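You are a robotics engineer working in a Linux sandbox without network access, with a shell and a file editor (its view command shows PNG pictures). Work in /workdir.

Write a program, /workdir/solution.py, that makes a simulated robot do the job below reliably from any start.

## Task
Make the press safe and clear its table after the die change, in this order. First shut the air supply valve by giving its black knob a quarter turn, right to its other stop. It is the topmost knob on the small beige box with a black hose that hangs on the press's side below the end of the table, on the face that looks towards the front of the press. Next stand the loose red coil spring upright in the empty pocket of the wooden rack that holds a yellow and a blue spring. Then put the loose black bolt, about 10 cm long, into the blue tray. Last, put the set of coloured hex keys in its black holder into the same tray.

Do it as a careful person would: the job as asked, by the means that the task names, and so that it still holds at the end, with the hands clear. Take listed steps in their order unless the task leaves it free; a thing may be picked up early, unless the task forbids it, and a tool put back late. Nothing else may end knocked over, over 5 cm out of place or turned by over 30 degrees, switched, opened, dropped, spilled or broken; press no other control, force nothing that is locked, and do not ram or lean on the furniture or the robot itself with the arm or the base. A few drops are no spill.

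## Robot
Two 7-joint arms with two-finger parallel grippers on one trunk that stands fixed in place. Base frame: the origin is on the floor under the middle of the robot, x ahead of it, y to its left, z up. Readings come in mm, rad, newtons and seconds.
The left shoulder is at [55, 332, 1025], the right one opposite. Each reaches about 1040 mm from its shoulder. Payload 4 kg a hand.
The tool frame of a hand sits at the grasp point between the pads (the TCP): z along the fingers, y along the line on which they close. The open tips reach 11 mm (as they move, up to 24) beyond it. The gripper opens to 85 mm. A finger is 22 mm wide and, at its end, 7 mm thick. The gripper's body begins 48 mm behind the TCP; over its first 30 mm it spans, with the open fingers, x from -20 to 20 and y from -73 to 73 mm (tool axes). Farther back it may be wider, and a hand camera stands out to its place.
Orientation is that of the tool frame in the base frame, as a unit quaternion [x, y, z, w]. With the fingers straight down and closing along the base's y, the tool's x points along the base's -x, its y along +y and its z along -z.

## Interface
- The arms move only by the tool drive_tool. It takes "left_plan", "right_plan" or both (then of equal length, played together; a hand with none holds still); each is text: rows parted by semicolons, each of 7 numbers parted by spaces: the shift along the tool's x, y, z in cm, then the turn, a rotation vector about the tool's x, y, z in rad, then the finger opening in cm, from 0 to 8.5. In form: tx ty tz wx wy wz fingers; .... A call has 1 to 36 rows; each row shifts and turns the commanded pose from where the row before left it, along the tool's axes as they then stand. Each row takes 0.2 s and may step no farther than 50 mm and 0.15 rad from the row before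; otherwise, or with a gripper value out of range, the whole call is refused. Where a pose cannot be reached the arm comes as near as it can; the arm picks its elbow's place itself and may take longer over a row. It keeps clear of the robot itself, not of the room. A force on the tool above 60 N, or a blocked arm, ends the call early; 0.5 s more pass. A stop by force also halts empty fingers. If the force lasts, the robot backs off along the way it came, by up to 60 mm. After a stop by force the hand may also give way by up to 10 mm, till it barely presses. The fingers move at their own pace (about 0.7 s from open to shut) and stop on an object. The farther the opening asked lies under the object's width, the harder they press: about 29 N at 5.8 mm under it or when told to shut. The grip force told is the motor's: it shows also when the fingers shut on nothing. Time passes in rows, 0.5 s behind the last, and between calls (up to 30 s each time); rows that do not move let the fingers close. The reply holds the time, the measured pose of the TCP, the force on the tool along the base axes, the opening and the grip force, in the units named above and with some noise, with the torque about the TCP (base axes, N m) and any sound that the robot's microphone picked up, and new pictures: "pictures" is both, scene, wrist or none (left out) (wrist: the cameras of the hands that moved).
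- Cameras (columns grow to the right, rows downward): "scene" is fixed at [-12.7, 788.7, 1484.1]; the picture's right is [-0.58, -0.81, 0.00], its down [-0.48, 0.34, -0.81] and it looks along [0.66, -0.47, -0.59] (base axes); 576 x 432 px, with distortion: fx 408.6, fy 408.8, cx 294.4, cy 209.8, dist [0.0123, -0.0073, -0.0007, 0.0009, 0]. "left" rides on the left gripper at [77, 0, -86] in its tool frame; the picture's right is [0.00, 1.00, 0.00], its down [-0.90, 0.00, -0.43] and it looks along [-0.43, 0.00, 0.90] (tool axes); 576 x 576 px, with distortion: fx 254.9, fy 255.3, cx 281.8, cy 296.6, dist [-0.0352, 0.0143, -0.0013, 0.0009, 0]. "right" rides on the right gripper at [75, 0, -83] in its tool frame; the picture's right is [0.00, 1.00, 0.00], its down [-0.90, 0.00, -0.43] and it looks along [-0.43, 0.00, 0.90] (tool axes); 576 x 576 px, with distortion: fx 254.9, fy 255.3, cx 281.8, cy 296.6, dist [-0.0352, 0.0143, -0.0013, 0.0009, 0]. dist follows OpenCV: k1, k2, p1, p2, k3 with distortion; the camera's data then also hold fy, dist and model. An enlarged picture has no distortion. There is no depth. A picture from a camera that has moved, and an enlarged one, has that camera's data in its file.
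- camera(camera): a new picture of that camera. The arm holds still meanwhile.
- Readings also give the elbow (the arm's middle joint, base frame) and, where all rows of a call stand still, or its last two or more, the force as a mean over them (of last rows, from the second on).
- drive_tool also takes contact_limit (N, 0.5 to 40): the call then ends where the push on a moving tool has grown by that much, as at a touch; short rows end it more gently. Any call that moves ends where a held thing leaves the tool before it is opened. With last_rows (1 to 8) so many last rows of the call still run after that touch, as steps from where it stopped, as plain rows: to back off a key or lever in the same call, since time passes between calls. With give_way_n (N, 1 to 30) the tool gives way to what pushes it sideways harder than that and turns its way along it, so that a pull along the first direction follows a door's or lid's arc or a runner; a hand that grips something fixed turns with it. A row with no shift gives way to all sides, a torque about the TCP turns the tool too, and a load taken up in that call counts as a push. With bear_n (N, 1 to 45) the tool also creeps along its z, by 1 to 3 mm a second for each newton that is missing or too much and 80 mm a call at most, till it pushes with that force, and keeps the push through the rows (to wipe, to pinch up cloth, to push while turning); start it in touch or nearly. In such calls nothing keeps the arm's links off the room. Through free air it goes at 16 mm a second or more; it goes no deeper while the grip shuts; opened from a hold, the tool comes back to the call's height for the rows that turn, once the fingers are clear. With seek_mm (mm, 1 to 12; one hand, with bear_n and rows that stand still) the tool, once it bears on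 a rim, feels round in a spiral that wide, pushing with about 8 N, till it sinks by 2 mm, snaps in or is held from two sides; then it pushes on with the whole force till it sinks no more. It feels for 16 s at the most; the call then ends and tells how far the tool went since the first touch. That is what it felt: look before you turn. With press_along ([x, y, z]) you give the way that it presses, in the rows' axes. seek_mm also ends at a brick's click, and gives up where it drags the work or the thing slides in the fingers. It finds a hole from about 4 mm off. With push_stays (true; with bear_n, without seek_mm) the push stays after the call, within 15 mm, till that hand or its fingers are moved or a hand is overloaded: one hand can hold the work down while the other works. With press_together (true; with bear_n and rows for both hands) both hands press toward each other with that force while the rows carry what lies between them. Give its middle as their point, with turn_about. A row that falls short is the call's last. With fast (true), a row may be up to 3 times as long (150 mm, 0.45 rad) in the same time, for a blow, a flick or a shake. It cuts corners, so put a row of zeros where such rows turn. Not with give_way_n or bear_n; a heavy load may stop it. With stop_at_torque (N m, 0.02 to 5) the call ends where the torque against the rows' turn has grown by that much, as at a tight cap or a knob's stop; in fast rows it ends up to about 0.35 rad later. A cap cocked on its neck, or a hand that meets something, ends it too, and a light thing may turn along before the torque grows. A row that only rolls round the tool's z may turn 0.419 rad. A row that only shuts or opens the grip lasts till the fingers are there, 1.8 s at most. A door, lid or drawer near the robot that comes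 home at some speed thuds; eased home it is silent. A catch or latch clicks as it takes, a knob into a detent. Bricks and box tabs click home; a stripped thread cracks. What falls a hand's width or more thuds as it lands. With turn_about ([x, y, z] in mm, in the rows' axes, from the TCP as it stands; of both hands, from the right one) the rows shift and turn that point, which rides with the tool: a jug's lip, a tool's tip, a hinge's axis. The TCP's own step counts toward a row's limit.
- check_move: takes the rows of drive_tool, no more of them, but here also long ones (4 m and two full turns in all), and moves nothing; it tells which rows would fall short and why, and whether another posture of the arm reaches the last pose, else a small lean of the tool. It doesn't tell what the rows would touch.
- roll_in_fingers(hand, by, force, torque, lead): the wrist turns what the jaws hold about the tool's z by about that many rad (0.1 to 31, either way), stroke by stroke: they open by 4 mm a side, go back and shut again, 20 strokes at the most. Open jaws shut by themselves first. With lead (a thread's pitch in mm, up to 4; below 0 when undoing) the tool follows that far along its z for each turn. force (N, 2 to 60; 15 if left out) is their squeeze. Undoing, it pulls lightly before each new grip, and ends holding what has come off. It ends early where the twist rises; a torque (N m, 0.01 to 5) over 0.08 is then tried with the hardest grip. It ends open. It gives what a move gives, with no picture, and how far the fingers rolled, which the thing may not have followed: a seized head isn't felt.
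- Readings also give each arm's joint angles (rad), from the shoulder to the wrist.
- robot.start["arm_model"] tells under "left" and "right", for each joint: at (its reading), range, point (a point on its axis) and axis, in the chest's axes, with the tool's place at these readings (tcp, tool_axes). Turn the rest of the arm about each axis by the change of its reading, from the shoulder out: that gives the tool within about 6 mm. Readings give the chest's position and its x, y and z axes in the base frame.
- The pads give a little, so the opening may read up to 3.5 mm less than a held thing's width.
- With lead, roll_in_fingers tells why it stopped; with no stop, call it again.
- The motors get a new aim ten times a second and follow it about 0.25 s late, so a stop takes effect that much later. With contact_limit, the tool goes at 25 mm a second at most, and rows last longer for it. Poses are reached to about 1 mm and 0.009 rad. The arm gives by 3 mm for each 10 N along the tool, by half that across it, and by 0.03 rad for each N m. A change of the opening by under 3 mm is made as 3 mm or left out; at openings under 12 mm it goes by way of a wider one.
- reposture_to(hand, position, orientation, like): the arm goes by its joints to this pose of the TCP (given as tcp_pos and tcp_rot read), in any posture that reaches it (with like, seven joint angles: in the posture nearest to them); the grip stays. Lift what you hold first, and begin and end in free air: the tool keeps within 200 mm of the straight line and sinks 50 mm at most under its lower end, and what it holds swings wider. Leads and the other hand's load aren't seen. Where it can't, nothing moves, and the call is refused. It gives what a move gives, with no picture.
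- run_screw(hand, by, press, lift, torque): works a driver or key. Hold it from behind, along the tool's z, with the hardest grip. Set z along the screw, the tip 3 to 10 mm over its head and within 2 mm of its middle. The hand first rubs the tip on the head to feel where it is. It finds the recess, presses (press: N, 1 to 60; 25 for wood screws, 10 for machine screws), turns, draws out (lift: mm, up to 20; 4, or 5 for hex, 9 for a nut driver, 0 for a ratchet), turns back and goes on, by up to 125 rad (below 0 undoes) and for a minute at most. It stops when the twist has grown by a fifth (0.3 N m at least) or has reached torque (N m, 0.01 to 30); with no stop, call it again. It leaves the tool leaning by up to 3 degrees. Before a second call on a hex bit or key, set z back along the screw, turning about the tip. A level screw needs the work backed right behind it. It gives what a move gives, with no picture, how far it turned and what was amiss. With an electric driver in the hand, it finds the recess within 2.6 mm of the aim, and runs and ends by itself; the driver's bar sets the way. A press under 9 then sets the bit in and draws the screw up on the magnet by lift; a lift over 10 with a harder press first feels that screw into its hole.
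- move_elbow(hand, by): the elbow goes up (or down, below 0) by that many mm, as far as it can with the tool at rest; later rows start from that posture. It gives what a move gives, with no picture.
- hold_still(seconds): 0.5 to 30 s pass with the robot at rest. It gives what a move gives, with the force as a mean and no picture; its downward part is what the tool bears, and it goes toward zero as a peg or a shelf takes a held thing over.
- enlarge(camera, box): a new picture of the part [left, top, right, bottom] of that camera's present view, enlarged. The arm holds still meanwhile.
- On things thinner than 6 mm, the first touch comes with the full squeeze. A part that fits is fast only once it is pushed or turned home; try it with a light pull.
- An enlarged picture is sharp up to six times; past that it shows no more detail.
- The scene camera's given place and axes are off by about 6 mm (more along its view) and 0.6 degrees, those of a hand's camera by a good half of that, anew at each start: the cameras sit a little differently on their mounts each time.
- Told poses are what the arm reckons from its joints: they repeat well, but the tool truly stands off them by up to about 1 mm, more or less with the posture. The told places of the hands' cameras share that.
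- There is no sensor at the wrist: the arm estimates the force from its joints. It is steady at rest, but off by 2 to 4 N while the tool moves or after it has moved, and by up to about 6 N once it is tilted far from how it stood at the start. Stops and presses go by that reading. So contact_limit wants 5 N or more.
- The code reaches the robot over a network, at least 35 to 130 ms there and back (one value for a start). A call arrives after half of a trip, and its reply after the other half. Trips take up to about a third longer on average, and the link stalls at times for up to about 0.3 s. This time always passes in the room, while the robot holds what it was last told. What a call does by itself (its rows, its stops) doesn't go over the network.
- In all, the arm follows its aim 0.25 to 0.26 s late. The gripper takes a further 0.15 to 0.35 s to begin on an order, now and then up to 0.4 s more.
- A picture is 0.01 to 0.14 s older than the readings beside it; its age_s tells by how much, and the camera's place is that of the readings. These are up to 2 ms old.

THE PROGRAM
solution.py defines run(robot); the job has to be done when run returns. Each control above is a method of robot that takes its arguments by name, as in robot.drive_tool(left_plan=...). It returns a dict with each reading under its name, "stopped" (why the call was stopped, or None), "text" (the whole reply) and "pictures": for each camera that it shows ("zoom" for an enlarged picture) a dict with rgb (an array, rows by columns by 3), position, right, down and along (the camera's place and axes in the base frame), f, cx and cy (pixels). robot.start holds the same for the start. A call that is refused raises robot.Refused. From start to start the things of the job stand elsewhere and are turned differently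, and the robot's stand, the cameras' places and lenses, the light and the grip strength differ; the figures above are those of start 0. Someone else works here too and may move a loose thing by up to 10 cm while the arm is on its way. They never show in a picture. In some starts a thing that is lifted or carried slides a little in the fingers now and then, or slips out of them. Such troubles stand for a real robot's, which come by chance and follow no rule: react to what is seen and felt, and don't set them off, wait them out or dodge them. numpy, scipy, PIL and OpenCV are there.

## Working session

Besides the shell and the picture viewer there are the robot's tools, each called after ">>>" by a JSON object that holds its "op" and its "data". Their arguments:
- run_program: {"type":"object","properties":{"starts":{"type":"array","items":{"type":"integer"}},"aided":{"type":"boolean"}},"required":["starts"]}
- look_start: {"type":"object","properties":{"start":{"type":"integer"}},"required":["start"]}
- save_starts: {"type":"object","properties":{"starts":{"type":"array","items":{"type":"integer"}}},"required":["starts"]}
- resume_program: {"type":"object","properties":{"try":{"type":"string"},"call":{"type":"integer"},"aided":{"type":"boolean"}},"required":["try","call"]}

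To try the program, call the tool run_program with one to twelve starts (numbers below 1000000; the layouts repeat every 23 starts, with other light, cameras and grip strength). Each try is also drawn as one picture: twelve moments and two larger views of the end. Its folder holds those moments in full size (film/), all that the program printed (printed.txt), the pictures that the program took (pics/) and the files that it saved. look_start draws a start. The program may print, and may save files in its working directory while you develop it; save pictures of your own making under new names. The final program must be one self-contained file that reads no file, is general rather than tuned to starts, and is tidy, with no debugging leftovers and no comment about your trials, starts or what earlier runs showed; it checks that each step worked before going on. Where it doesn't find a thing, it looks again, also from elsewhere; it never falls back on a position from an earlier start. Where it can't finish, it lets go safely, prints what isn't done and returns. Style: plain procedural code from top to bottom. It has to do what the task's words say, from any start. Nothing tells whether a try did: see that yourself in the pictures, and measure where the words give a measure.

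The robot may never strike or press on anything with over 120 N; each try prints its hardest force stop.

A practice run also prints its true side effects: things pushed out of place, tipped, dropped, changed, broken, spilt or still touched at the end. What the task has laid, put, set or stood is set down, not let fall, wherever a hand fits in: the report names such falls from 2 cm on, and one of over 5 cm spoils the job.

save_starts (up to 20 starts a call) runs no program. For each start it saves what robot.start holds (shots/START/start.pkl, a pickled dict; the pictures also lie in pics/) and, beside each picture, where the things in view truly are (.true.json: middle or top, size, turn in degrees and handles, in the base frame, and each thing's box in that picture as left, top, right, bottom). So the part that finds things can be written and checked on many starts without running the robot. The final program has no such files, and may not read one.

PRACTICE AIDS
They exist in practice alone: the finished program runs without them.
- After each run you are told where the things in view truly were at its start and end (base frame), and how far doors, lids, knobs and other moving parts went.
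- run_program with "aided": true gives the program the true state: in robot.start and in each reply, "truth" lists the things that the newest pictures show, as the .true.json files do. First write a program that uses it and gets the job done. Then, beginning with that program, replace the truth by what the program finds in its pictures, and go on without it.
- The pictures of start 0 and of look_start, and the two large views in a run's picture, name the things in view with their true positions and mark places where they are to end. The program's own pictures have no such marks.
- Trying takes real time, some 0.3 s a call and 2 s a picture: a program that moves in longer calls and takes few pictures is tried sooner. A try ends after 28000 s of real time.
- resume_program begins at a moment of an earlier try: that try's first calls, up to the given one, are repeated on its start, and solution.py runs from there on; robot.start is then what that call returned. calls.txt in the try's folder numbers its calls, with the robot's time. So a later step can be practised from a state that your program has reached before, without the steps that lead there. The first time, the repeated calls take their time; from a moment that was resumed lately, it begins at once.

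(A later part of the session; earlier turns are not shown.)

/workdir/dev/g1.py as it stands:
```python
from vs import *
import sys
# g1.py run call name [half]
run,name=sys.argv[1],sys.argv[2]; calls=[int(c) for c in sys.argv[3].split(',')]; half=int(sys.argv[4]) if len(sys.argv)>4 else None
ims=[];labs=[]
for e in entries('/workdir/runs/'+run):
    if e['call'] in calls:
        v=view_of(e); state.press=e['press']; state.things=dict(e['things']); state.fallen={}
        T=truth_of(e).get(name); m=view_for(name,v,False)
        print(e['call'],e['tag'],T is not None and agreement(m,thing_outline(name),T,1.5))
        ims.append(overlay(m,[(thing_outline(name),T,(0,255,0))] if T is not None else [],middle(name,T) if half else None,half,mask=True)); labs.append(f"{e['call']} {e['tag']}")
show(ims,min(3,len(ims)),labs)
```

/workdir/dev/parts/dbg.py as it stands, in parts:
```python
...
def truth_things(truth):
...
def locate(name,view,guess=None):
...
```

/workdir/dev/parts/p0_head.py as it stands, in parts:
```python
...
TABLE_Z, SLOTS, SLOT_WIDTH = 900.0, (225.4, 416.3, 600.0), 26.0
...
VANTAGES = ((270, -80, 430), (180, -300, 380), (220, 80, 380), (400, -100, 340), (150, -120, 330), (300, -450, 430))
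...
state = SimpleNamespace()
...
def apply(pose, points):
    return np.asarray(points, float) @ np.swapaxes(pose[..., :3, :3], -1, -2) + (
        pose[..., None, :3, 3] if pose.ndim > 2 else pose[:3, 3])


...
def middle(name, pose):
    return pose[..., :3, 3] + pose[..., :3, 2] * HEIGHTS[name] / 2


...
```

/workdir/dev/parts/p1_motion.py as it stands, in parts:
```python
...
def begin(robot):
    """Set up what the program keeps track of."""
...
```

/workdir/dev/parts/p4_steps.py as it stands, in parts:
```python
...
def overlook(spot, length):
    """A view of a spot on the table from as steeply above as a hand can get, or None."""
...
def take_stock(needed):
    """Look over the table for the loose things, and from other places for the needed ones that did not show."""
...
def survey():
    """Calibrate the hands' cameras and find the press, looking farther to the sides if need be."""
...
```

```bash
cd /workdir/dev; cat parts/p0_head.py parts/p2b_find.py
```

```text
"""Shut the press's air valve, rack the red spring, and put the bolt and the hex keys into the tray.

The hands' cameras find the press and the loose things by fitting their outlines to the pictures. Each step then plans
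a move from what is seen, makes it, and looks again, until it is seen to be done. A thing that no hand can take into
the tray in one go is first set down or drawn nearer, or the tray is drawn nearer and slid back at the end.

Lengths are in mm. A pose is a 4 x 4 matrix in the robot's base frame. The press frame has its origin on the floor
under the valve's knob, x along the table away from its end, and y towards the front of the press.
"""
from functools import partial
from itertools import combinations, product
from types import SimpleNamespace

import cv2
import numpy as np
from scipy import ndimage, optimize
from scipy.spatial.transform import Rotation

# The robot: its links, how far from the shoulder the wrist may go, and the joint angles at which an idle arm waits.
HANDS = ("left", "right")
UPPER_ARM, FOREARM, WRIST_TO_TCP, STRETCH = 420.7, 314.4, 309.5, 729.0
LOOKOUT = np.array([0, -0.35, 0, 1.69, 0, 1.02, 0])
# The face of the fingers' knuckles in the tool frame, and where on it the open fingers have their holes.
KNUCKLE_PLATE, KNUCKLE_HOLES = (19.5, 0, -60), ((24.04, -3.9), (29.67, 2.7))
# The robot's beam, column and mast, as boxes (x0, x1, y0, y1, z0, z1) in the base frame.
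TRUNK = ((-220, 165, -465, 465, 660, 740), (-90, 90, -90, 90, 0, 660), (-170, -30, -70, 70, 740, 1700))

# The press, in the press frame: its table with the slots across it, the valve's knob, and boxes to keep clear of.
TABLE_Z, SLOTS, SLOT_WIDTH = 900.0, (225.4, 416.3, 600.0), 26.0
RACK_SPOT = (196.6, -310.0, TABLE_Z)
KNOB_Z, KNOB_RADIUS, BLADE_FRONT = 533.0, 21.0, 32.0
KNOB_OPEN, KNOB_SHUT = np.pi / 4, -np.pi / 4
FURNITURE = {
    "table": (24.5, 2500, -642, 198.7, 750, 900),
    "bed": (62, 2500, -640, 132, 0, 750),
    "studs": (100, 2500, -640, 200, 660, 750),
    "bracket": (-30, 20, 115, 165, 770, 850),
    "valve box": (-45, 62, -110, 0, 330, 590),
    "transformer": (-430, -60, -680, -130, 0, 710),
    "column": (50, 280, -950, -640, 0, 2500),
    "gusset": (90, 240, -660, -410, 1410, 1610),
    "crown": (90, 2500, -1000, -40, 1605, 3000),
    "slide": (155, 2500, -640, -55, 1475, 1610),
    "switch panel": (-220, 95, -1000, -620, 1190, 1900),
    "clamp": (495, 700, -280, -220, 900, 975),
    "die": (650, 2500, -640, -85, 900, 2500),
    "step block": (401, 459, -114, -66, 900, 935),
    "slot nut": (518, 566, -552, -498, 900, 935),
    "control desk": (130, 600, 800, 960, 0, 730),
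    "pedestal": (-750, -380, 380, 850, 0, 390),
    "conveyor": (-3000, -300, -2000, -1000, 0, 900),
}

# The sizes of the things on the table.
RACK_SIZE, POCKET_PITCH, POCKET_FLOOR = np.array([200.0, 82.0, 45.0]), 58.0, 11.5
SPRING_RADIUS, SPRING_LENGTH = 19.5, 90.0
BOLT_RADIUS, BOLT_LENGTH, HEAD_WIDTH, HEAD_HEIGHT = 8.0, 100.0, 42.0, 18.0
KEYS_SIZE = np.array([105.0, 36.0, 28.0])
TRAY_SIZE, TRAY_FLOOR = np.array([160.0, 220.0, 75.0]), 4.0
HEIGHTS = {"spring": SPRING_LENGTH, "bolt": BOLT_LENGTH, "keys": KEYS_SIZE[2],
           "tray": TRAY_SIZE[2], "rack": RACK_SIZE[2]}
# Ways of resting: tipped about which axis by how many degrees, the height of the middle, how often the thing looks
# the same in a whole turn, and how much that way is favoured. The odd ways are those of a thing that has fallen.
USUAL_RESTS = {"spring": [("y", 0, 45, 360, 0), ("y", 90, 18, 2, 0), ("y", 90, 12, 2, 0.03)],
               "bolt": [("y", 0, 50, 4, 0)], "keys": [("y", 0, 14, 1, 0)],
               "rack": [("y", 0, 22.5, 1, 0)], "tray": [("y", 0, 37.5, 2, 0)]}
ODD_RESTS = {"spring": [("y", 25, 48, 1, -0.1), ("y", 48, 43, 1, -0.1), ("y", 70, 32, 1, -0.1)],
             "bolt": [("y", 99, 15.5, 1, 0), ("y", 90, 8, 1, 0.03), ("y", 65, 17, 1, 0.05)],
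             "keys": [("x", 180, 14, 2, 0), ("x", 90, 18, 2, 0), ("x", 146, 9, 1, 0.03)]}

# Seeing: the layers into which a picture is split, and the contrast at which an edge counts half.
LAYERS, FAINT = ("light", "either", "steel", "red", "blue", "warm", "yellow", "rough"), 0.2
# The pitch of the search for a thing, and the lever by which its turn is reckoned.
SEARCH_STEPS = {"spring": (12, 40), "bolt": (8, 35), "keys": (7, 32), "rack": (18, 70), "tray": (24, 100)}
# The merit from which a match counts, and that from which no better one is sought.
EVIDENCE, CERTAIN = {"spring": 0.3, "bolt": 0.43, "keys": 0.42, "rack": 0.33, "tray": 0.32, "toppled": 0.3}, 0.58
# How far a thing must be off to count as moved, and how far it is likely to get when it falls.
MOVED, SCATTER = 10.0, 130.0
# Spots on the table (x, y in the press frame) to look at one after the other, and from how far.
VANTAGES = ((270, -80, 430), (180, -300, 380), (220, 80, 380), (400, -100, 340), (150, -120, 330), (300, -450, 430))

# Handling: how far back from a grip the hand stops to look, how much it opens to let go, and its opening in a drag.
HOVER, NEAR, RELEASE, SPREAD = 130.0, 50.0, 16.0, 64.0
# The cost up to which a move counts as easy, and the most moves for one step.
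EASY, ATTEMPTS = 7.5, 16
# Sideways steps with which the spring is offered to its pocket.
NUDGES = ((0, 0), (3, 3), (-3, -3), (3, -3), (-3, 3), (6, 0), (-6, 0), (0, 6), (0, -6))

state = SimpleNamespace()


class Trouble(Exception):
    """A step could not be done."""


# ---------------------------------------------------------------- geometry

def make_pose(position=(0, 0, 0), rotation=np.eye(3)):
    position, rotation = np.asarray(position, float), np.asarray(rotation, float)
    pose = np.zeros(np.broadcast_shapes(position.shape[:-1], rotation.shape[:-2]) + (4, 4))
    pose[..., :3, :3], pose[..., :3, 3], pose[..., 3, 3] = rotation, position, 1
    return pose


def twist(vectors):
    """The poses that turn by rotation vectors."""
    vectors = np.asarray(vectors, float)
    return make_pose(rotation=Rotation.from_rotvec(vectors.reshape(-1, 3)).as_matrix().reshape(vectors.shape + (3,)))


def spin(axis, angle):
    """The poses that turn by angles (rad) about the axis x, y or z."""
    return twist(np.multiply.outer(angle, np.eye(3)["xyz".index(axis)]))


def turn(axis, angle):
    return spin(axis, angle)[..., :3, :3]


def shift(x=0.0, y=0.0, z=0.0):
    return make_pose(np.stack(np.broadcast_arrays(x, y, z), -1))


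def at_height(pose, height):
    return shift(z=height - pose[2, 3]) @ pose


def apply(pose, points):
    return np.asarray(points, float) @ np.swapaxes(pose[..., :3, :3], -1, -2) + (
        pose[..., None, :3, 3] if pose.ndim > 2 else pose[:3, 3])


def grid(*axes):
    return [values.ravel() for values in np.meshgrid(*axes, indexing="ij")]


def unit(vector):
    return vector / np.linalg.norm(vector, axis=-1, keepdims=True)


def heading(pose):
    return np.arctan2(pose[..., 1, 0], pose[..., 0, 0])


def wrap(angle, period=2 * np.pi):
    return (angle + period / 2) % period - period / 2


def pointing(azimuth, tilt, roll=0.0):
    """The tool's axes with the fingers tilted from straight down towards an azimuth; unrolled, the camera is on top."""
    return turn("z", azimuth) @ turn("y", np.pi - np.asarray(tilt)) @ turn("z", np.pi + np.asarray(roll))


def between(poses, step, swing):
    """Poses along the straight way through the given ones, the first left out."""
    way = []
    for a, b in zip(poses[:-1], poses[1:]):
        move, rotation = b[:3, 3] - a[:3, 3], Rotation.from_matrix(a[:3, :3].T @ b[:3, :3]).as_rotvec()
        count = max(1, int(np.ceil(max(np.linalg.norm(move) / step, np.linalg.norm(rotation) / swing))))
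        share = np.arange(1, count + 1)[:, None] / count
        way.append(make_pose(a[:3, 3] + share * move, a[:3, :3]) @ twist(share * rotation))
    return np.concatenate(way)


# ---------------------------------------------------------------- shapes and clearance

def box(frame, limits, rounding=0.0):
    """A solid: its pose, its half sizes and the radius of its upright edges."""
    low, high = np.array(limits, float).reshape(3, 2).T
    return frame @ make_pose((low + high) / 2), (high - low) / 2, rounding


def post(frame, radius, z0, z1):
    return box(frame, (-radius, radius, -radius, radius, z0, z1), radius)


def furniture(name):
    return box(state.press, FURNITURE[name])


def thing_solids(name, pose):
    """The solids of a loose thing, whose frame lies at the middle of its underside."""
    if name == "spring":
        return [post(pose, SPRING_RADIUS, 0, SPRING_LENGTH)]
    if name == "bolt":
        h = HEAD_WIDTH / 2
        return [post(pose, BOLT_RADIUS, 0, BOLT_LENGTH), box(pose, (-h, h, -h, h, 0, HEAD_HEIGHT))]
    if name == "keys":
        x, y, z = KEYS_SIZE
        return [box(pose, (-x / 2, x / 2, -y / 2, y / 2, 0, z))]
    if name == "rack":
        x, y, z = RACK_SIZE / (2, 2, 1)
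        springs = [pose @ shift(k * POCKET_PITCH, 0, POCKET_FLOOR) for k in (0, 1)]
        return [box(pose, (-x, x, -y, y, 0, z))] + [post(at, SPRING_RADIUS + 2, 0, SPRING_LENGTH) for at in springs]
    x, y, z = TRAY_SIZE / (2, 2, 1)
    return [box(pose, limits) for limits in (
        (-x, -x + 9, -y, y, 0, z), (x - 9, x, -y, y, 0, z), (-x, x, -y, -y + 9, 0, z), (-x, x, y - 9, y, 0, z),
        (-x, x, -y, y, 0, TRAY_FLOOR))]


def room_solids(without=(), things=None):
    """Everything that a hand has to keep clear of, apart from the named things."""
    solids = [box(np.eye(4), limits) for limits in TRUNK]
    if state.press is not None:
        solids += [furniture(name) for name in FURNITURE if name not in without]
    for name, pose in (state.things if things is None else things).items():
        if name not in without:
            solids += thing_solids(name, pose)
    return solids


def distance(points, solid):
    pose, half, rounding = solid
    x, y, z = np.moveaxis(np.abs((points - pose[:3, 3]) @ pose[:3, :3]) - half, -1, 0)
    x, y = x + rounding, y + rounding
    side = np.hypot(np.maximum(x, 0), np.maximum(y, 0)) + np.minimum(np.maximum(x, y), 0) - rounding
    return np.hypot(np.maximum(side, 0), np.maximum(z, 0)) + np.minimum(np.maximum(side, z), 0)


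def clearance(centres, radii, solids, enough=80.0):
    """The least gap between each set of balls and the solids."""
    gaps = np.full(centres.shape[:-2], enough)
    middle = centres.mean(-2)
    extent = (np.linalg.norm(centres - middle[..., None, :], axis=-1) + radii).max(-1)
    for solid in solids:
        near = distance(middle, solid) - extent < gaps
        gaps[near] = np.minimum(gaps[near], (distance(centres[near], solid) - radii).min(-1))
    return gaps


def finger_tip(width):
    """How far the tips reach beyond the TCP at an opening."""
    return np.sqrt(57.15 ** 2 - (width / 2 - 5.1) ** 2) - 32.2


def hand_balls(width):
    """Balls (x, y, z, radius) in the tool frame that fill the gripper with its camera."""
    inner, tip = width / 2, finger_tip(width)
    knuckle = np.array([np.interp(width, (0, 40, 85), (56, 62, 65)), np.interp(width, (0, 40, 85), (-68, -80, -92))])
    finger = [(x, inner + 3.5, tip - 3.5, 3.5) for x in (-8, 0, 8)]
    finger += [(x, inner + 6.5, tip - z, 6.5) for x in (-5, 5) for z in (13, 23, 33)]
    finger += [(x, inner + 8, tip - 45, 7) for x in (-13, 13)]
    finger += [(x, y, z, 8) for x in (-6, 6) for y, z in np.linspace((inner + 25, tip - 47), knuckle, 5)]
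    finger += [(x, y, z, 7) for x in (-13, 13) for y, z in np.linspace((inner + 8, tip - 45), (13, -76), 4)[1:]]
    finger += [(0, 14, -68, 20), (0, 24, -84, 20)]
    balls = finger + [(x, -y, z, r) for x, y, z, r in finger]
    balls += [(x, y, -112, 14) for x, y in 25 * turn("z", np.arange(10) * np.pi / 5)[:, :2, 0]]
    balls += [(0, 0, z, 41) for z in (-135, -160, -190, -220)]
    balls += [(81, 0, -100, 22), (55, 0, -116, 9), (-44, 0, -97, 17), (-44, 0, -112, 17)]
    balls += [(x, y, -153, 15) for x in (45, 64) for y in (-34, -12, 12, 34)]
    return np.array(balls)


def thing_balls(name):
    """Balls that fill a loose thing, in its own frame."""
    if name == "spring":
        return np.array([(0, 0, z, SPRING_RADIUS) for z in np.linspace(15, SPRING_LENGTH - 15, 5)]
                        + [(x, y, z, 5) for x, y in 14.5 * turn("z", np.arange(8) * np.pi / 4)[:, :2, 0]
                           for z in (5, SPRING_LENGTH - 5)])
    if name == "bolt":
        return np.array([(0, 0, z, BOLT_RADIUS) for z in np.linspace(20, BOLT_LENGTH - 9, 6)]
                        + [(x, y, 9, 9) for x, y in product((-14, 0, 14), repeat=2)])
    if name == "tray":
        x, y = TRAY_SIZE[:2] / 2 - 10
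        rim = [(a, b) for a in np.linspace(-x, x, 9) for b in np.linspace(-y, y, 12) if abs(a) == x or abs(b) == y]
        return np.array([(a, b, z, r) for a, b in rim for z, r in ((25, 5), (65, 10))])
    return np.array([(x, y, z, 8) for x in np.linspace(-46, 46, 8) for y in (-11, 11) for z in (8, 20)])


def middle(name, pose):
    return pose[..., :3, 3] + pose[..., :3, 2] * HEIGHTS[name] / 2


def balls_gap(poses, balls, solids, enough=80.0):
    poses = np.reshape(poses, (-1, 4, 4))
    return clearance(apply(poses, balls[:, :3]), balls[:, 3], solids, enough)


# ---------------------------------------------------------------- finding things

def thing_outline(name):
    """The edges by which a loose thing is known, in its own frame."""
    if name == "spring":
        return prism(circle(SPRING_RADIUS - 0.5), 2, SPRING_LENGTH - 1, "red", 1, 6)
    if name == "bolt":
        shank = prism(circle(BOLT_RADIUS - 0.5), HEAD_HEIGHT, BOLT_LENGTH - 8, "steel", -1, 7)
        return np.vstack([prism(oblong(20.5, 20.5), 0, 16, "steel", -1, 6), shank[shank[:, 5] > 0],
                          patch(circle(BOLT_RADIUS), BOLT_LENGTH - 2, "light", 1.5, 6)])
    if name == "keys":
        bars = [bar(oblong(length / 2, width / 2) + (length / 2 - 46.5, y), 13, 26.5, layer)
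                for length, width, y, layer in ((81, 10, -8.8, "warm"), (71, 5, -1, "blue"), (64, 6, 4.5, "light"))]
        return np.vstack([prism(oblong(51, 19.5), 0, KEYS_SIZE[2], "steel", -0.5, 9), *bars])
    if name == "rack":
        springs = [placed(shift(k * POCKET_PITCH), prism(circle(SPRING_RADIUS + 1), 50, 99, layer, 0.5 + 0.5 * k, 12))
                   for k, layer in enumerate(("blue", "yellow"))]
        pockets = [patch(oblong(22.5, 22.5) + (k * POCKET_PITCH, 0), RACK_SIZE[2], "light", -1, 9) for k in (-1, 0, 1)]
        return np.vstack([prism(oblong(99, 40), 0, RACK_SIZE[2], "warm", 1, 10, oblong(93.5, 41)), *springs, *pockets])
    return prism(oblong(76, 104, 5), 0, TRAY_SIZE[2], "blue", 1, 12, oblong(83.5, 113.5, 14.5))


def toppled_outline(name):
    """The edges by which the bolt or the keys are known when they do not show their usual face."""
    if name == "bolt":
        return np.vstack([prism(circle(BOLT_RADIUS + 1.5), HEAD_HEIGHT, BOLT_LENGTH + 1, "rough", 1, 7),
                          prism(circle(BOLT_RADIUS), HEAD_HEIGHT, BOLT_LENGTH, "either", 0.5, 7),
                          prism(oblong(HEAD_WIDTH / 2, HEAD_WIDTH / 2), 0, HEAD_HEIGHT, "steel", -0.6, 8)])
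    x, y, z = KEYS_SIZE / (2, 2, 1)
    return np.vstack([prism(oblong(x + 2, y + 2), -2, z + 2, "rough", 1, 9), prism(oblong(x, y), 0, z, "steel", -1, 9)])


def table_outline():
    """The slots and the rim of the press's table, in the press frame."""
    end, _, back, front = FURNITURE["table"][:4]
    slot = oblong(SLOT_WIDTH / 2, (front - back) / 2)
    slots = [patch(slot + (x, (front + back) / 2), TABLE_Z, "light", -1, 25) for x in SLOTS]
    rim = raised([(SLOTS[-1], front), (end, front), (end, back), (SLOTS[-1], back)], TABLE_Z)
    return np.vstack([*slots, edges(rim[:-1], rim[1:], (0, 0, 1), (0, 0, 0), "either", 1.5, 12)])


def rests(name, ways):
    """For ways of resting: the thing's pose on a level frame, and the points of it that are then sunk in a slot."""
    for axis, angle, height, alike, favour in ways:
        pose = shift(z=height) @ spin(axis, np.radians(angle)) @ shift(z=-HEIGHTS[name] / 2)
        balls = thing_balls(name) if angle else np.zeros((0, 4))
        centres = apply(pose, balls[:, :3])
        yield SimpleNamespace(pose=pose, alike=alike, favour=favour, sunk=centres[centres[:, 2] < balls[:, 3] - 4.5])


def ground(name, view, pitch):
    """A grid of the places in or near a view on which a thing could rest."""
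    x, y, z = grid(np.arange(200, 1500, pitch), np.arange(-1100, 1100, pitch), [TABLE_Z])
    places = np.column_stack([x, y, z])
    pixels, depth = project(view, apply(np.linalg.inv(view.camera), places))
    places = places[(depth > 30) & (np.abs(pixels - view.centre).max(1) < (1.2 + 12 * pitch / depth) * view.focal[0])]
    if state.press is not None:
        places = places[distance(places, box(state.press, (24, 640, -642, 198, 0, 1000))) < 10]
    if name in ("spring", "bolt", "keys") and "tray" in state.things:
        places[distance(places, thing_solids("tray", state.things["tray"])[-1]) < 1, 2] += TRAY_FLOOR
    if name == "spring" and "rack" in state.things:
        places[distance(places, post(pocket(state.things), 20, -50, 0)) < 0, 2] += POCKET_FLOOR
    return places


def search(name, view, ways, toppled, near=None):
    """For each way of resting: the merit of a thing's likeliest poses, which look alike, and those poses.
    They are sought close to a given pose; else everywhere, or round the place of its fall if it has toppled."""
    (pitch, lever), found = SEARCH_STEPS[name], []
    for rest in rests(name, ways):
        if near is None:
            places = ground(name, view, pitch)
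            places = places[np.linalg.norm(places - state.fallen[name], axis=1) < SCATTER] if toppled else places
            period = 2 * np.pi / rest.alike
            yaws = np.linspace(0, period, int(period * lever / pitch) + 1, endpoint=False)
            frames = make_pose(places[:, None], turn("z", yaws)).reshape(-1, 4, 4)
        else:
            frames = near @ np.linalg.inv(rest.pose) @ shift(*grid(*[(-pitch / 2, 0, pitch / 2)] * 2))
            frames = frames[(frames[:, 2, 2] > 0.999) & (frames[:, 2, 3] > TABLE_Z - 1)]
        if len(rest.sunk):
            across = apply(np.linalg.inv(state.press) @ frames, rest.sunk)[..., :1] - SLOTS
            frames = frames[np.abs(across).min(-1).max(-1) < 10]
        if len(frames):
            outline = placed(rest.pose, toppled_outline(name) if toppled else thing_outline(name))
            frame = fit([view], outline, frames, (1, 1, 0, 0, 0, 1 / lever), 0.55 * pitch, 1.0)
            poses = frame @ spin("z", np.arange(rest.alike) * 2 * np.pi / rest.alike) @ rest.pose
            found.append((merit([view], outline, frame, 1.5) + rest.favour, poses))
    return found


def view_for(name, view, toppled):
    """The view with all marked as hidden that hides a thing, or that it would not stand out against.
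    Within the tray, steel is also told from its ground by being less blue."""
    view = SimpleNamespace(**{**vars(view), "layers": view.layers.copy()})
    if "tray" in state.things:
        x, y, z = TRAY_SIZE / (2, 2, 1)
        inside = covered(view, [box(state.things["tray"], (-x - 5, x + 5, -y - 5, y + 5, 0, z))])
        view.layers[LAYERS.index("steel")] += 4 * inside * view.layers[LAYERS.index("blue")]
    skipped = [name, *(riders(state.things) if name == "tray" else ())]
    others = {other: thing_solids(other, pose) for other, pose in state.things.items() if other not in skipped}
    if name != "bolt" and not toppled:
        return behind(view, sum(others.values(), []))
    top, half = state.press @ shift(z=TABLE_Z), SLOT_WIDTH / 2
    dark = others.pop("keys", []) + [furniture(part) for part in ("clamp", "step block", "slot nut")]
    dark += [box(top, (x - half, x + half, -642, 199, -3, -3)) for x in SLOTS]
    if toppled:
        dark += others.pop("tray", [])[:4] + sum(others.values(), [])
    plain = ~covered(view, [(pose, size + 3, 0) for pose, size, _ in dark])
    view = behind(view, sum(others.values(), []))
    if toppled:
        plain = ndimage.minimum_filter(plain & covered(view, [box(top, (30, 640, -636, 193, -1, 0))]), 5)
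        view.layers = np.concatenate([view.layers, [roughness(view.layers[0], plain)]])
    view.clear *= plain
    return view


def locate(name, view, guess=None):
    """The pose of a loose thing in a view, or None. The nearer to where it is expected, the less evidence it takes."""
    rounds = [(USUAL_RESTS[name], False, EVIDENCE[name], CERTAIN)]
    if name == "spring" and name in state.fallen:
        rounds = [(USUAL_RESTS[name] + ODD_RESTS[name], False, EVIDENCE[name], 0.8)]
    elif name in state.fallen:
        rounds.append((ODD_RESTS[name], True, EVIDENCE["toppled"], CERTAIN))
        if guess is not None and guess[2, 2] < 0.99:
            rounds.insert(0, (ODD_RESTS[name], True, 0.5, CERTAIN))
    for ways, toppled, least, enough in rounds:
        masked, found = view_for(name, view, toppled), [(least, None)]
        if guess is not None:
            found += [(score + 0.07, poses) for score, poses in search(name, masked, ways, toppled, guess)]
        if found[-1][0] < enough:
            for score, poses in search(name, masked, ways, toppled):
                off = 0 if guess is None else np.linalg.norm(middle(name, poses[0]) - middle(name, guess))
                found.append((score - max(off - SCATTER, 0) / 2500, poses))
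        _, poses = max(found, key=lambda item: item[0])
        if poses is not None:
            return poses[0 if guess is None else np.argmin(np.linalg.norm(poses - guess, axis=(1, 2)))]
    return None


def find_press(views):
    """The press frame, or None. The rack shows where the table is; the table's slots and rim then give its pose."""
    outline = placed(np.linalg.inv(shift(*RACK_SPOT)), table_outline())
    for view in views:
        rack = locate("rack", view)
        if rack is not None:
            x, y, yaw = grid(np.arange(-90, 91, 15), np.arange(-120, 121, 15), np.radians(np.arange(-30, 31, 2)))
            found = fit(views, outline, rack @ shift(x, y) @ spin("z", yaw), (1, 1, 0, 0, 0, 1 / 400), 10, 2.0)
            if max(merit([view], outline, found, 3) for view in views) > 0.4:
                return found @ np.linalg.inv(shift(*RACK_SPOT))
    return None


def find_knob(view, guess):
    """The frame at the foot of the valve's knob, with the press's axes, and the angle of its pointer; or None."""
    face = spin("x", -np.pi / 2)
    plate = np.vstack([patch(oblong(40.8, 12.2) + (0.3, 55.7), 0, "light", 1, 6),
                       patch(circle(KNOB_RADIUS), 2, "light", -1, 6)])
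    pointer = patch(oblong(1, 9) - (0, 11.5), BLADE_FRONT, "light", 1, 2)
    offsets = shift(*grid(*[np.arange(-30, 31, 5)] * 3))
    foot = fit([view], plate, guess @ face @ offsets, (1, 1, 1, 0, 0, 0), 3.5, 0.8)
    turns = spin("z", np.radians(np.arange(-70, 71, 3)))
    knob = fit([view], pointer, foot @ turns, (0.3, 0.3, 0, 0, 0, 0.05), 1.2, 0.5)
    if min(merit([view], plate, foot, 1), merit([view], pointer, knob, 1)) < 0.3:
        return None
    return foot @ np.linalg.inv(face), -heading(np.linalg.inv(foot) @ knob)
```

```bash
cd /workdir/dev; python g1.py 031_start243 keys 146,148,152 70; cat dbg.py 2>/dev/null | head -5; ls parts; cat mk.sh; cat skip.py
```

```text
146 stock [0.38 1.  ]
148 stock [0.55 0.62]
152 keys back 130 [0.58 1.  ]
dbg.py
p0_head.py
p1_motion.py
p2_truth.py
p2a_core.py
p2b_find.py
p3_plan.py
p4_steps.py
#!/bin/bash
# mk.sh [extra]
cd /workdir/dev; cat parts/p0_head.py parts/p1_motion.py parts/p2a_core.py parts/p2b_find.py parts/p3_plan.py parts/p4_steps.py parts/dbg.py $1 > ../solution.py; python -m py_compile ../solution.py

_ts=take_stock
def shut_valve():
    survey()
    for t in getattr(state,'truth',None) or state.robot.start.get('truth',[]): pass
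    _ts(())
    for t in state.truth:
        if t['name'] in NAMES and t.get('tilt',0)>8: state.fallen[NAMES[t['name']]]=np.array(t['centre'],float); state.things.pop(NAMES[t['name']],None)
```

View /workdir/dev/t.png

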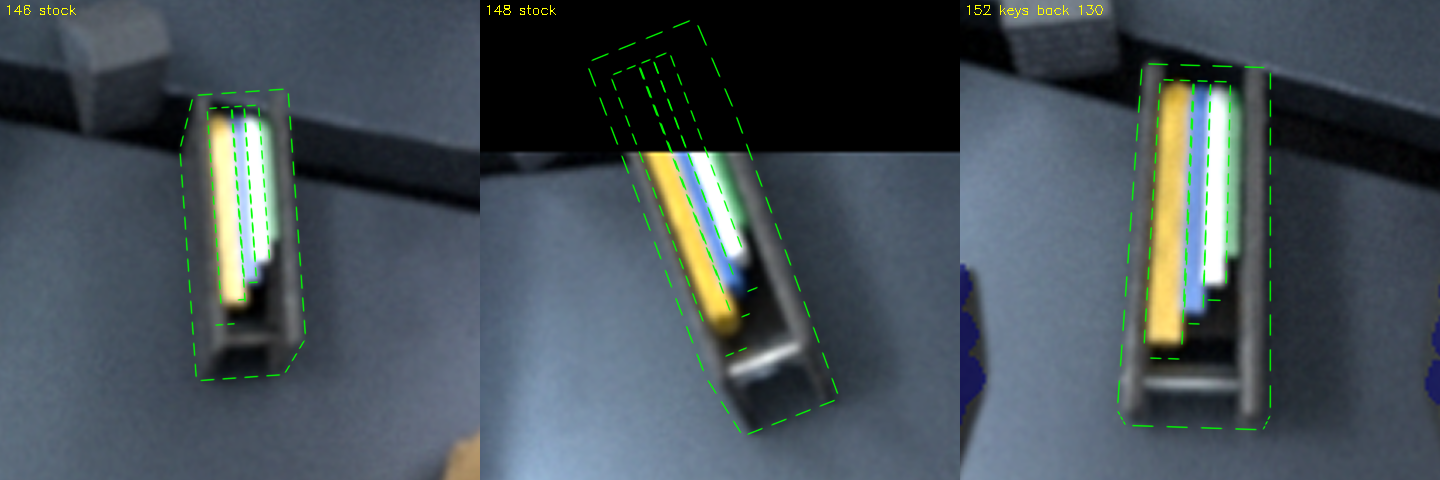

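```bash
cd /workdir/dev; cat parts/dbg.py | head -110; cat g5.py
```

```text
# ---- development only
import json, time, pickle
np.set_printoptions(precision=2, suppress=True, linewidth=200)
NAMES={'die spring':'spring','short slot bolt':'bolt','parts tray':'tray','hex key set':'keys'}
TILT={}
def truth_things(truth):
    out={}
    for t in truth:
        if t['name'] in NAMES and NAMES[t['name']] not in out and 'foot_top_z' in t:
            c=np.array(t['centre'],float); c[2]=t['foot_top_z'][0]
            out[NAMES[t['name']]]=make_pose(c,turn('z',np.radians(t['yaw'])))
            TILT[NAMES[t['name']]]=t
        if t['name']=='free spring pocket':
            out['rack']=make_pose(t['top'],turn('z',np.radians(t['yaw']-90)))@shift(POCKET_PITCH,0,-11)
    return out
def truth_press(truth):
    pk=[t for t in truth if t['name']=='free spring pocket'][0]
    R=turn('z',np.radians(pk['yaw']-90))
    return make_pose(np.array(pk['top'])-R@np.array([138.6,-310,911]),R)
def dlog(*a):
    if getattr(state,'ncall',0): print(*a,file=open('debug.txt','a'))
def note(p):
    if isinstance(p,SimpleNamespace):
        kind='drag' if p.after is None else 'move'
        tool=state.things[p.name]@p.before
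        t=f"{kind}-{p.name}/{p.hand[0]}/c{p.cost:.0f}/t{np.degrees(np.arccos(-tool[2,2])):.0f}"
        print(t,end=' '); dlog('PLAN',t,'from',state.things[p.name][:3,3],'to',p.goal[:3,3])
    else: dlog('NOTE',p)
import sys
def find_tag():
    f=sys._getframe()
    while f:
        n,L=f.f_code.co_name,f.f_locals
        if n=='_close_in' or n=='close_in' and 'back' in L: return f"{L['name']} back {L['back']:.0f}"
        if n=='set_down': return L['name']+' over'
        if n=='carry': return L['plan'].name+' dropped'
        if n=='perform': return L['name']+' left'
        if n=='take_stock': return 'stock'
        if n=='survey': return 'survey'
        if n=='shut_valve' and 'back' in L: return f"valve back {L['back']:.0f}"
        f=f.f_back
    return ''
_close_in=close_in
def close_in(plan):
    note(plan); return _close_in(plan)
_search=search
def search(*a,**k):
    r=_search(*a,**k); state.found=getattr(state,'found',[])+r; return r
_call=call
LOG=[]
def call(control,**a):
    try:
        r=_call(control,**a)
    except state.robot.Refused as e:
        print('REFUSED',control,e); dlog('REFUSED',control,e); raise
    if 'truth' in r: state.truth=r['truth']
    state.ncall=getattr(state,'ncall',0)+1
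    if r.get('pictures'):
        state.tag=find_tag()
        LOG.append(dict(call=state.ncall,tag=getattr(state,'tag',''),truth=r.get('truth'),reading=dict(state.reading),time=r.get('time_s'),
             things=dict(state.things),mount=dict(state.mount),press=state.press,pictures={k:{a:b for a,b in v.items() if a!='rgb'} for k,v in r['pictures'].items()}))
        pickle.dump(LOG,open('log.pkl','wb'))
        dlog(f"  [{state.ncall}] picture",getattr(state,'tag',''),*[f"{k} {middle(k,v).round()} {np.degrees(heading(v)):.0f}" for k,v in truth_things(r.get('truth') or []).items() if k==getattr(state,'tag','').split(' ')[0]])
    if r['stopped'] and 'left the tool' in r['stopped']: print('SLIP',end=' ')
    if control=='reposture_to' and r['stopped']: print('STOP',r['stopped'],tool_pose(a['hand'])[:3,3],a['position'])
    if control in('drive_tool','reposture_to'):
        h=a.get('hand') or ('left' if 'left_plan' in a else 'right')
        if control=='drive_tool' or r['stopped']:
            p=tool_pose(h)[:3,3]
            dlog(f"  [{state.ncall}] {r['time_s']:.1f} {control[:5]} {h[0]} {p.round(1)} w{opening(h)} g{r[h+'_gripper_force']} F{r[h+'_wrist_force']}",(r['stopped'] or '')[:90],r.get('sound','') or '')
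    return r

_locate=locate
def locate(name,view,guess=None):
    state.found=[]; t=time.process_time(); r=_locate(name,view,guess)
    T=truth_things(getattr(state,'truth',None) or []).get(name); err=''
    if r is not None and T is not None:
        D=np.linalg.inv(T)@r; d=(middle(name,r)-middle(name,T))@T[:3,:3]; y=np.degrees(wrap(heading(D),{'spring':1e-6,'bolt':np.pi/2,'tray':np.pi}.get(name,2*np.pi)))
        tilt=TILT.get(name,{}).get('tilt',0)
        if tilt>8: d=middle(name,r)-TILT[name]['centre']; y=0
        err=f"err {d[0]:.1f} {d[1]:.1f} {d[2]:.1f} yaw {y:.1f}"+(' BAD' if np.linalg.norm(d)>10 or abs(y)>10 else '')+(f' tilt {tilt}' if tilt>8 else '')
    dlog(f"     locate {name}",[round(float(s),2) for s,p in state.found if p is not None],None if r is None else (middle(name,r).round().tolist(),round(np.degrees(heading(r))),'up %.1f'%r[2,2]),err,'' if r is None or guess is None else 'moved %.0f'%apart(name,r,guess),'%.1fs'%(time.process_time()-t))
    return r
_find_press=find_press
def find_press(views):
    r=_find_press(views); state.ncall=getattr(state,'ncall',0)
    dlog('     press',None if r is None else (r[:2,3],np.degrees(heading(r)).round(2)),[] if r is None else [round(float(merit([v],placed(np.linalg.inv(shift(*RACK_SPOT)),table_outline()),r@shift(*RACK_SPOT),3)),2) for v in views],[(m[:3,3],np.degrees(Rotation.from_matrix(m[:3,:3]).as_rotvec())) for m in state.mount.values()])
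    return r
_find_knob=find_knob
def find_knob(view,guess):
    global merit
    m=merit; got=[]
    def merit(views,o,p,reach):
        x=m(views,o,p,reach)
        if np.ndim(x)==0: got.append(round(float(x),2))
        return x
    r=_find_knob(view,guess); merit=m; dlog('     knob',None if r is None else (r[0][:3,3],np.degrees(r[1]).round(1)),got); return r
import sys,glob,re,collections,numpy as np
S=collections.defaultdict(list)
for d in sorted(sum([glob.glob(f'/workdir/runs/{p}_start*/debug.txt') for p in sys.argv[1:]],[])):
    tag=''
    for l in open(d):
        if 'picture' in l:
            w=l.split(); tag=' '.join(w[2:5] if 'back' in l else w[2:4] if 'stock' not in l else w[2:3]); c=w[0]
        m=re.search(r'locate (\w+) \[(.*?)\] (None|\(.*?\)) ?(err (\S+) (\S+) (\S+) yaw (\S+))?',l)
        if m and m[2]:
            sc=max(map(float,m[2].split(','))); e=np.linalg.norm([float(m[i]) for i in (5,6,7)]) if m[4] else np.nan
            S[(m[1],tag)].append((sc,e,d.split('/')[-2][1:].replace('_start','/')+c))
for k,v in sorted(S.items()):
    v.sort(); s=np.array([x[0] for x in v]); e=np.array([x[1] for x in v])
    print(f'{k[0]:6s} {k[1]:16s} n{len(v):3d} med {np.median(s):.2f} p10 {np.percentile(s,10):.2f} err med {np.nanmedian(e):.1f} max {np.nanmax(e):.1f} low',[(x[0],x[2]) for x in v[:2]])
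```

```bash
cd /workdir/dev; cat > vant.py <<'EOF'

def run(robot):
    begin(robot); survey(); take_stock(())
    best={n:[] for n in ("rack","tray","spring","keys","bolt")}
    for x,y,length in VANTAGES:
        view=overlook(apply(state.press,(x,y,TABLE_Z)),length)
        if view is None:
            for n in best: best[n].append('--')
            continue
        T=truth_things(state.truth)
        for n in ("keys","bolt","spring"):
            r=locate(n,view)
            sc=max([float(s) for s,p in state.found] or [0])
            ok='' if r is None else ('+' if n in T and np.linalg.norm(middle(n,r)-middle(n,T[n]))<15 else '!!')
            best[n].append(f"{sc:.2f}{ok}")
    for n in ("keys","bolt","spring"): print(n,' '.join(best[n]),end=' | ')
EOF
./mk.sh vant.py
```

```text
(no output)
```

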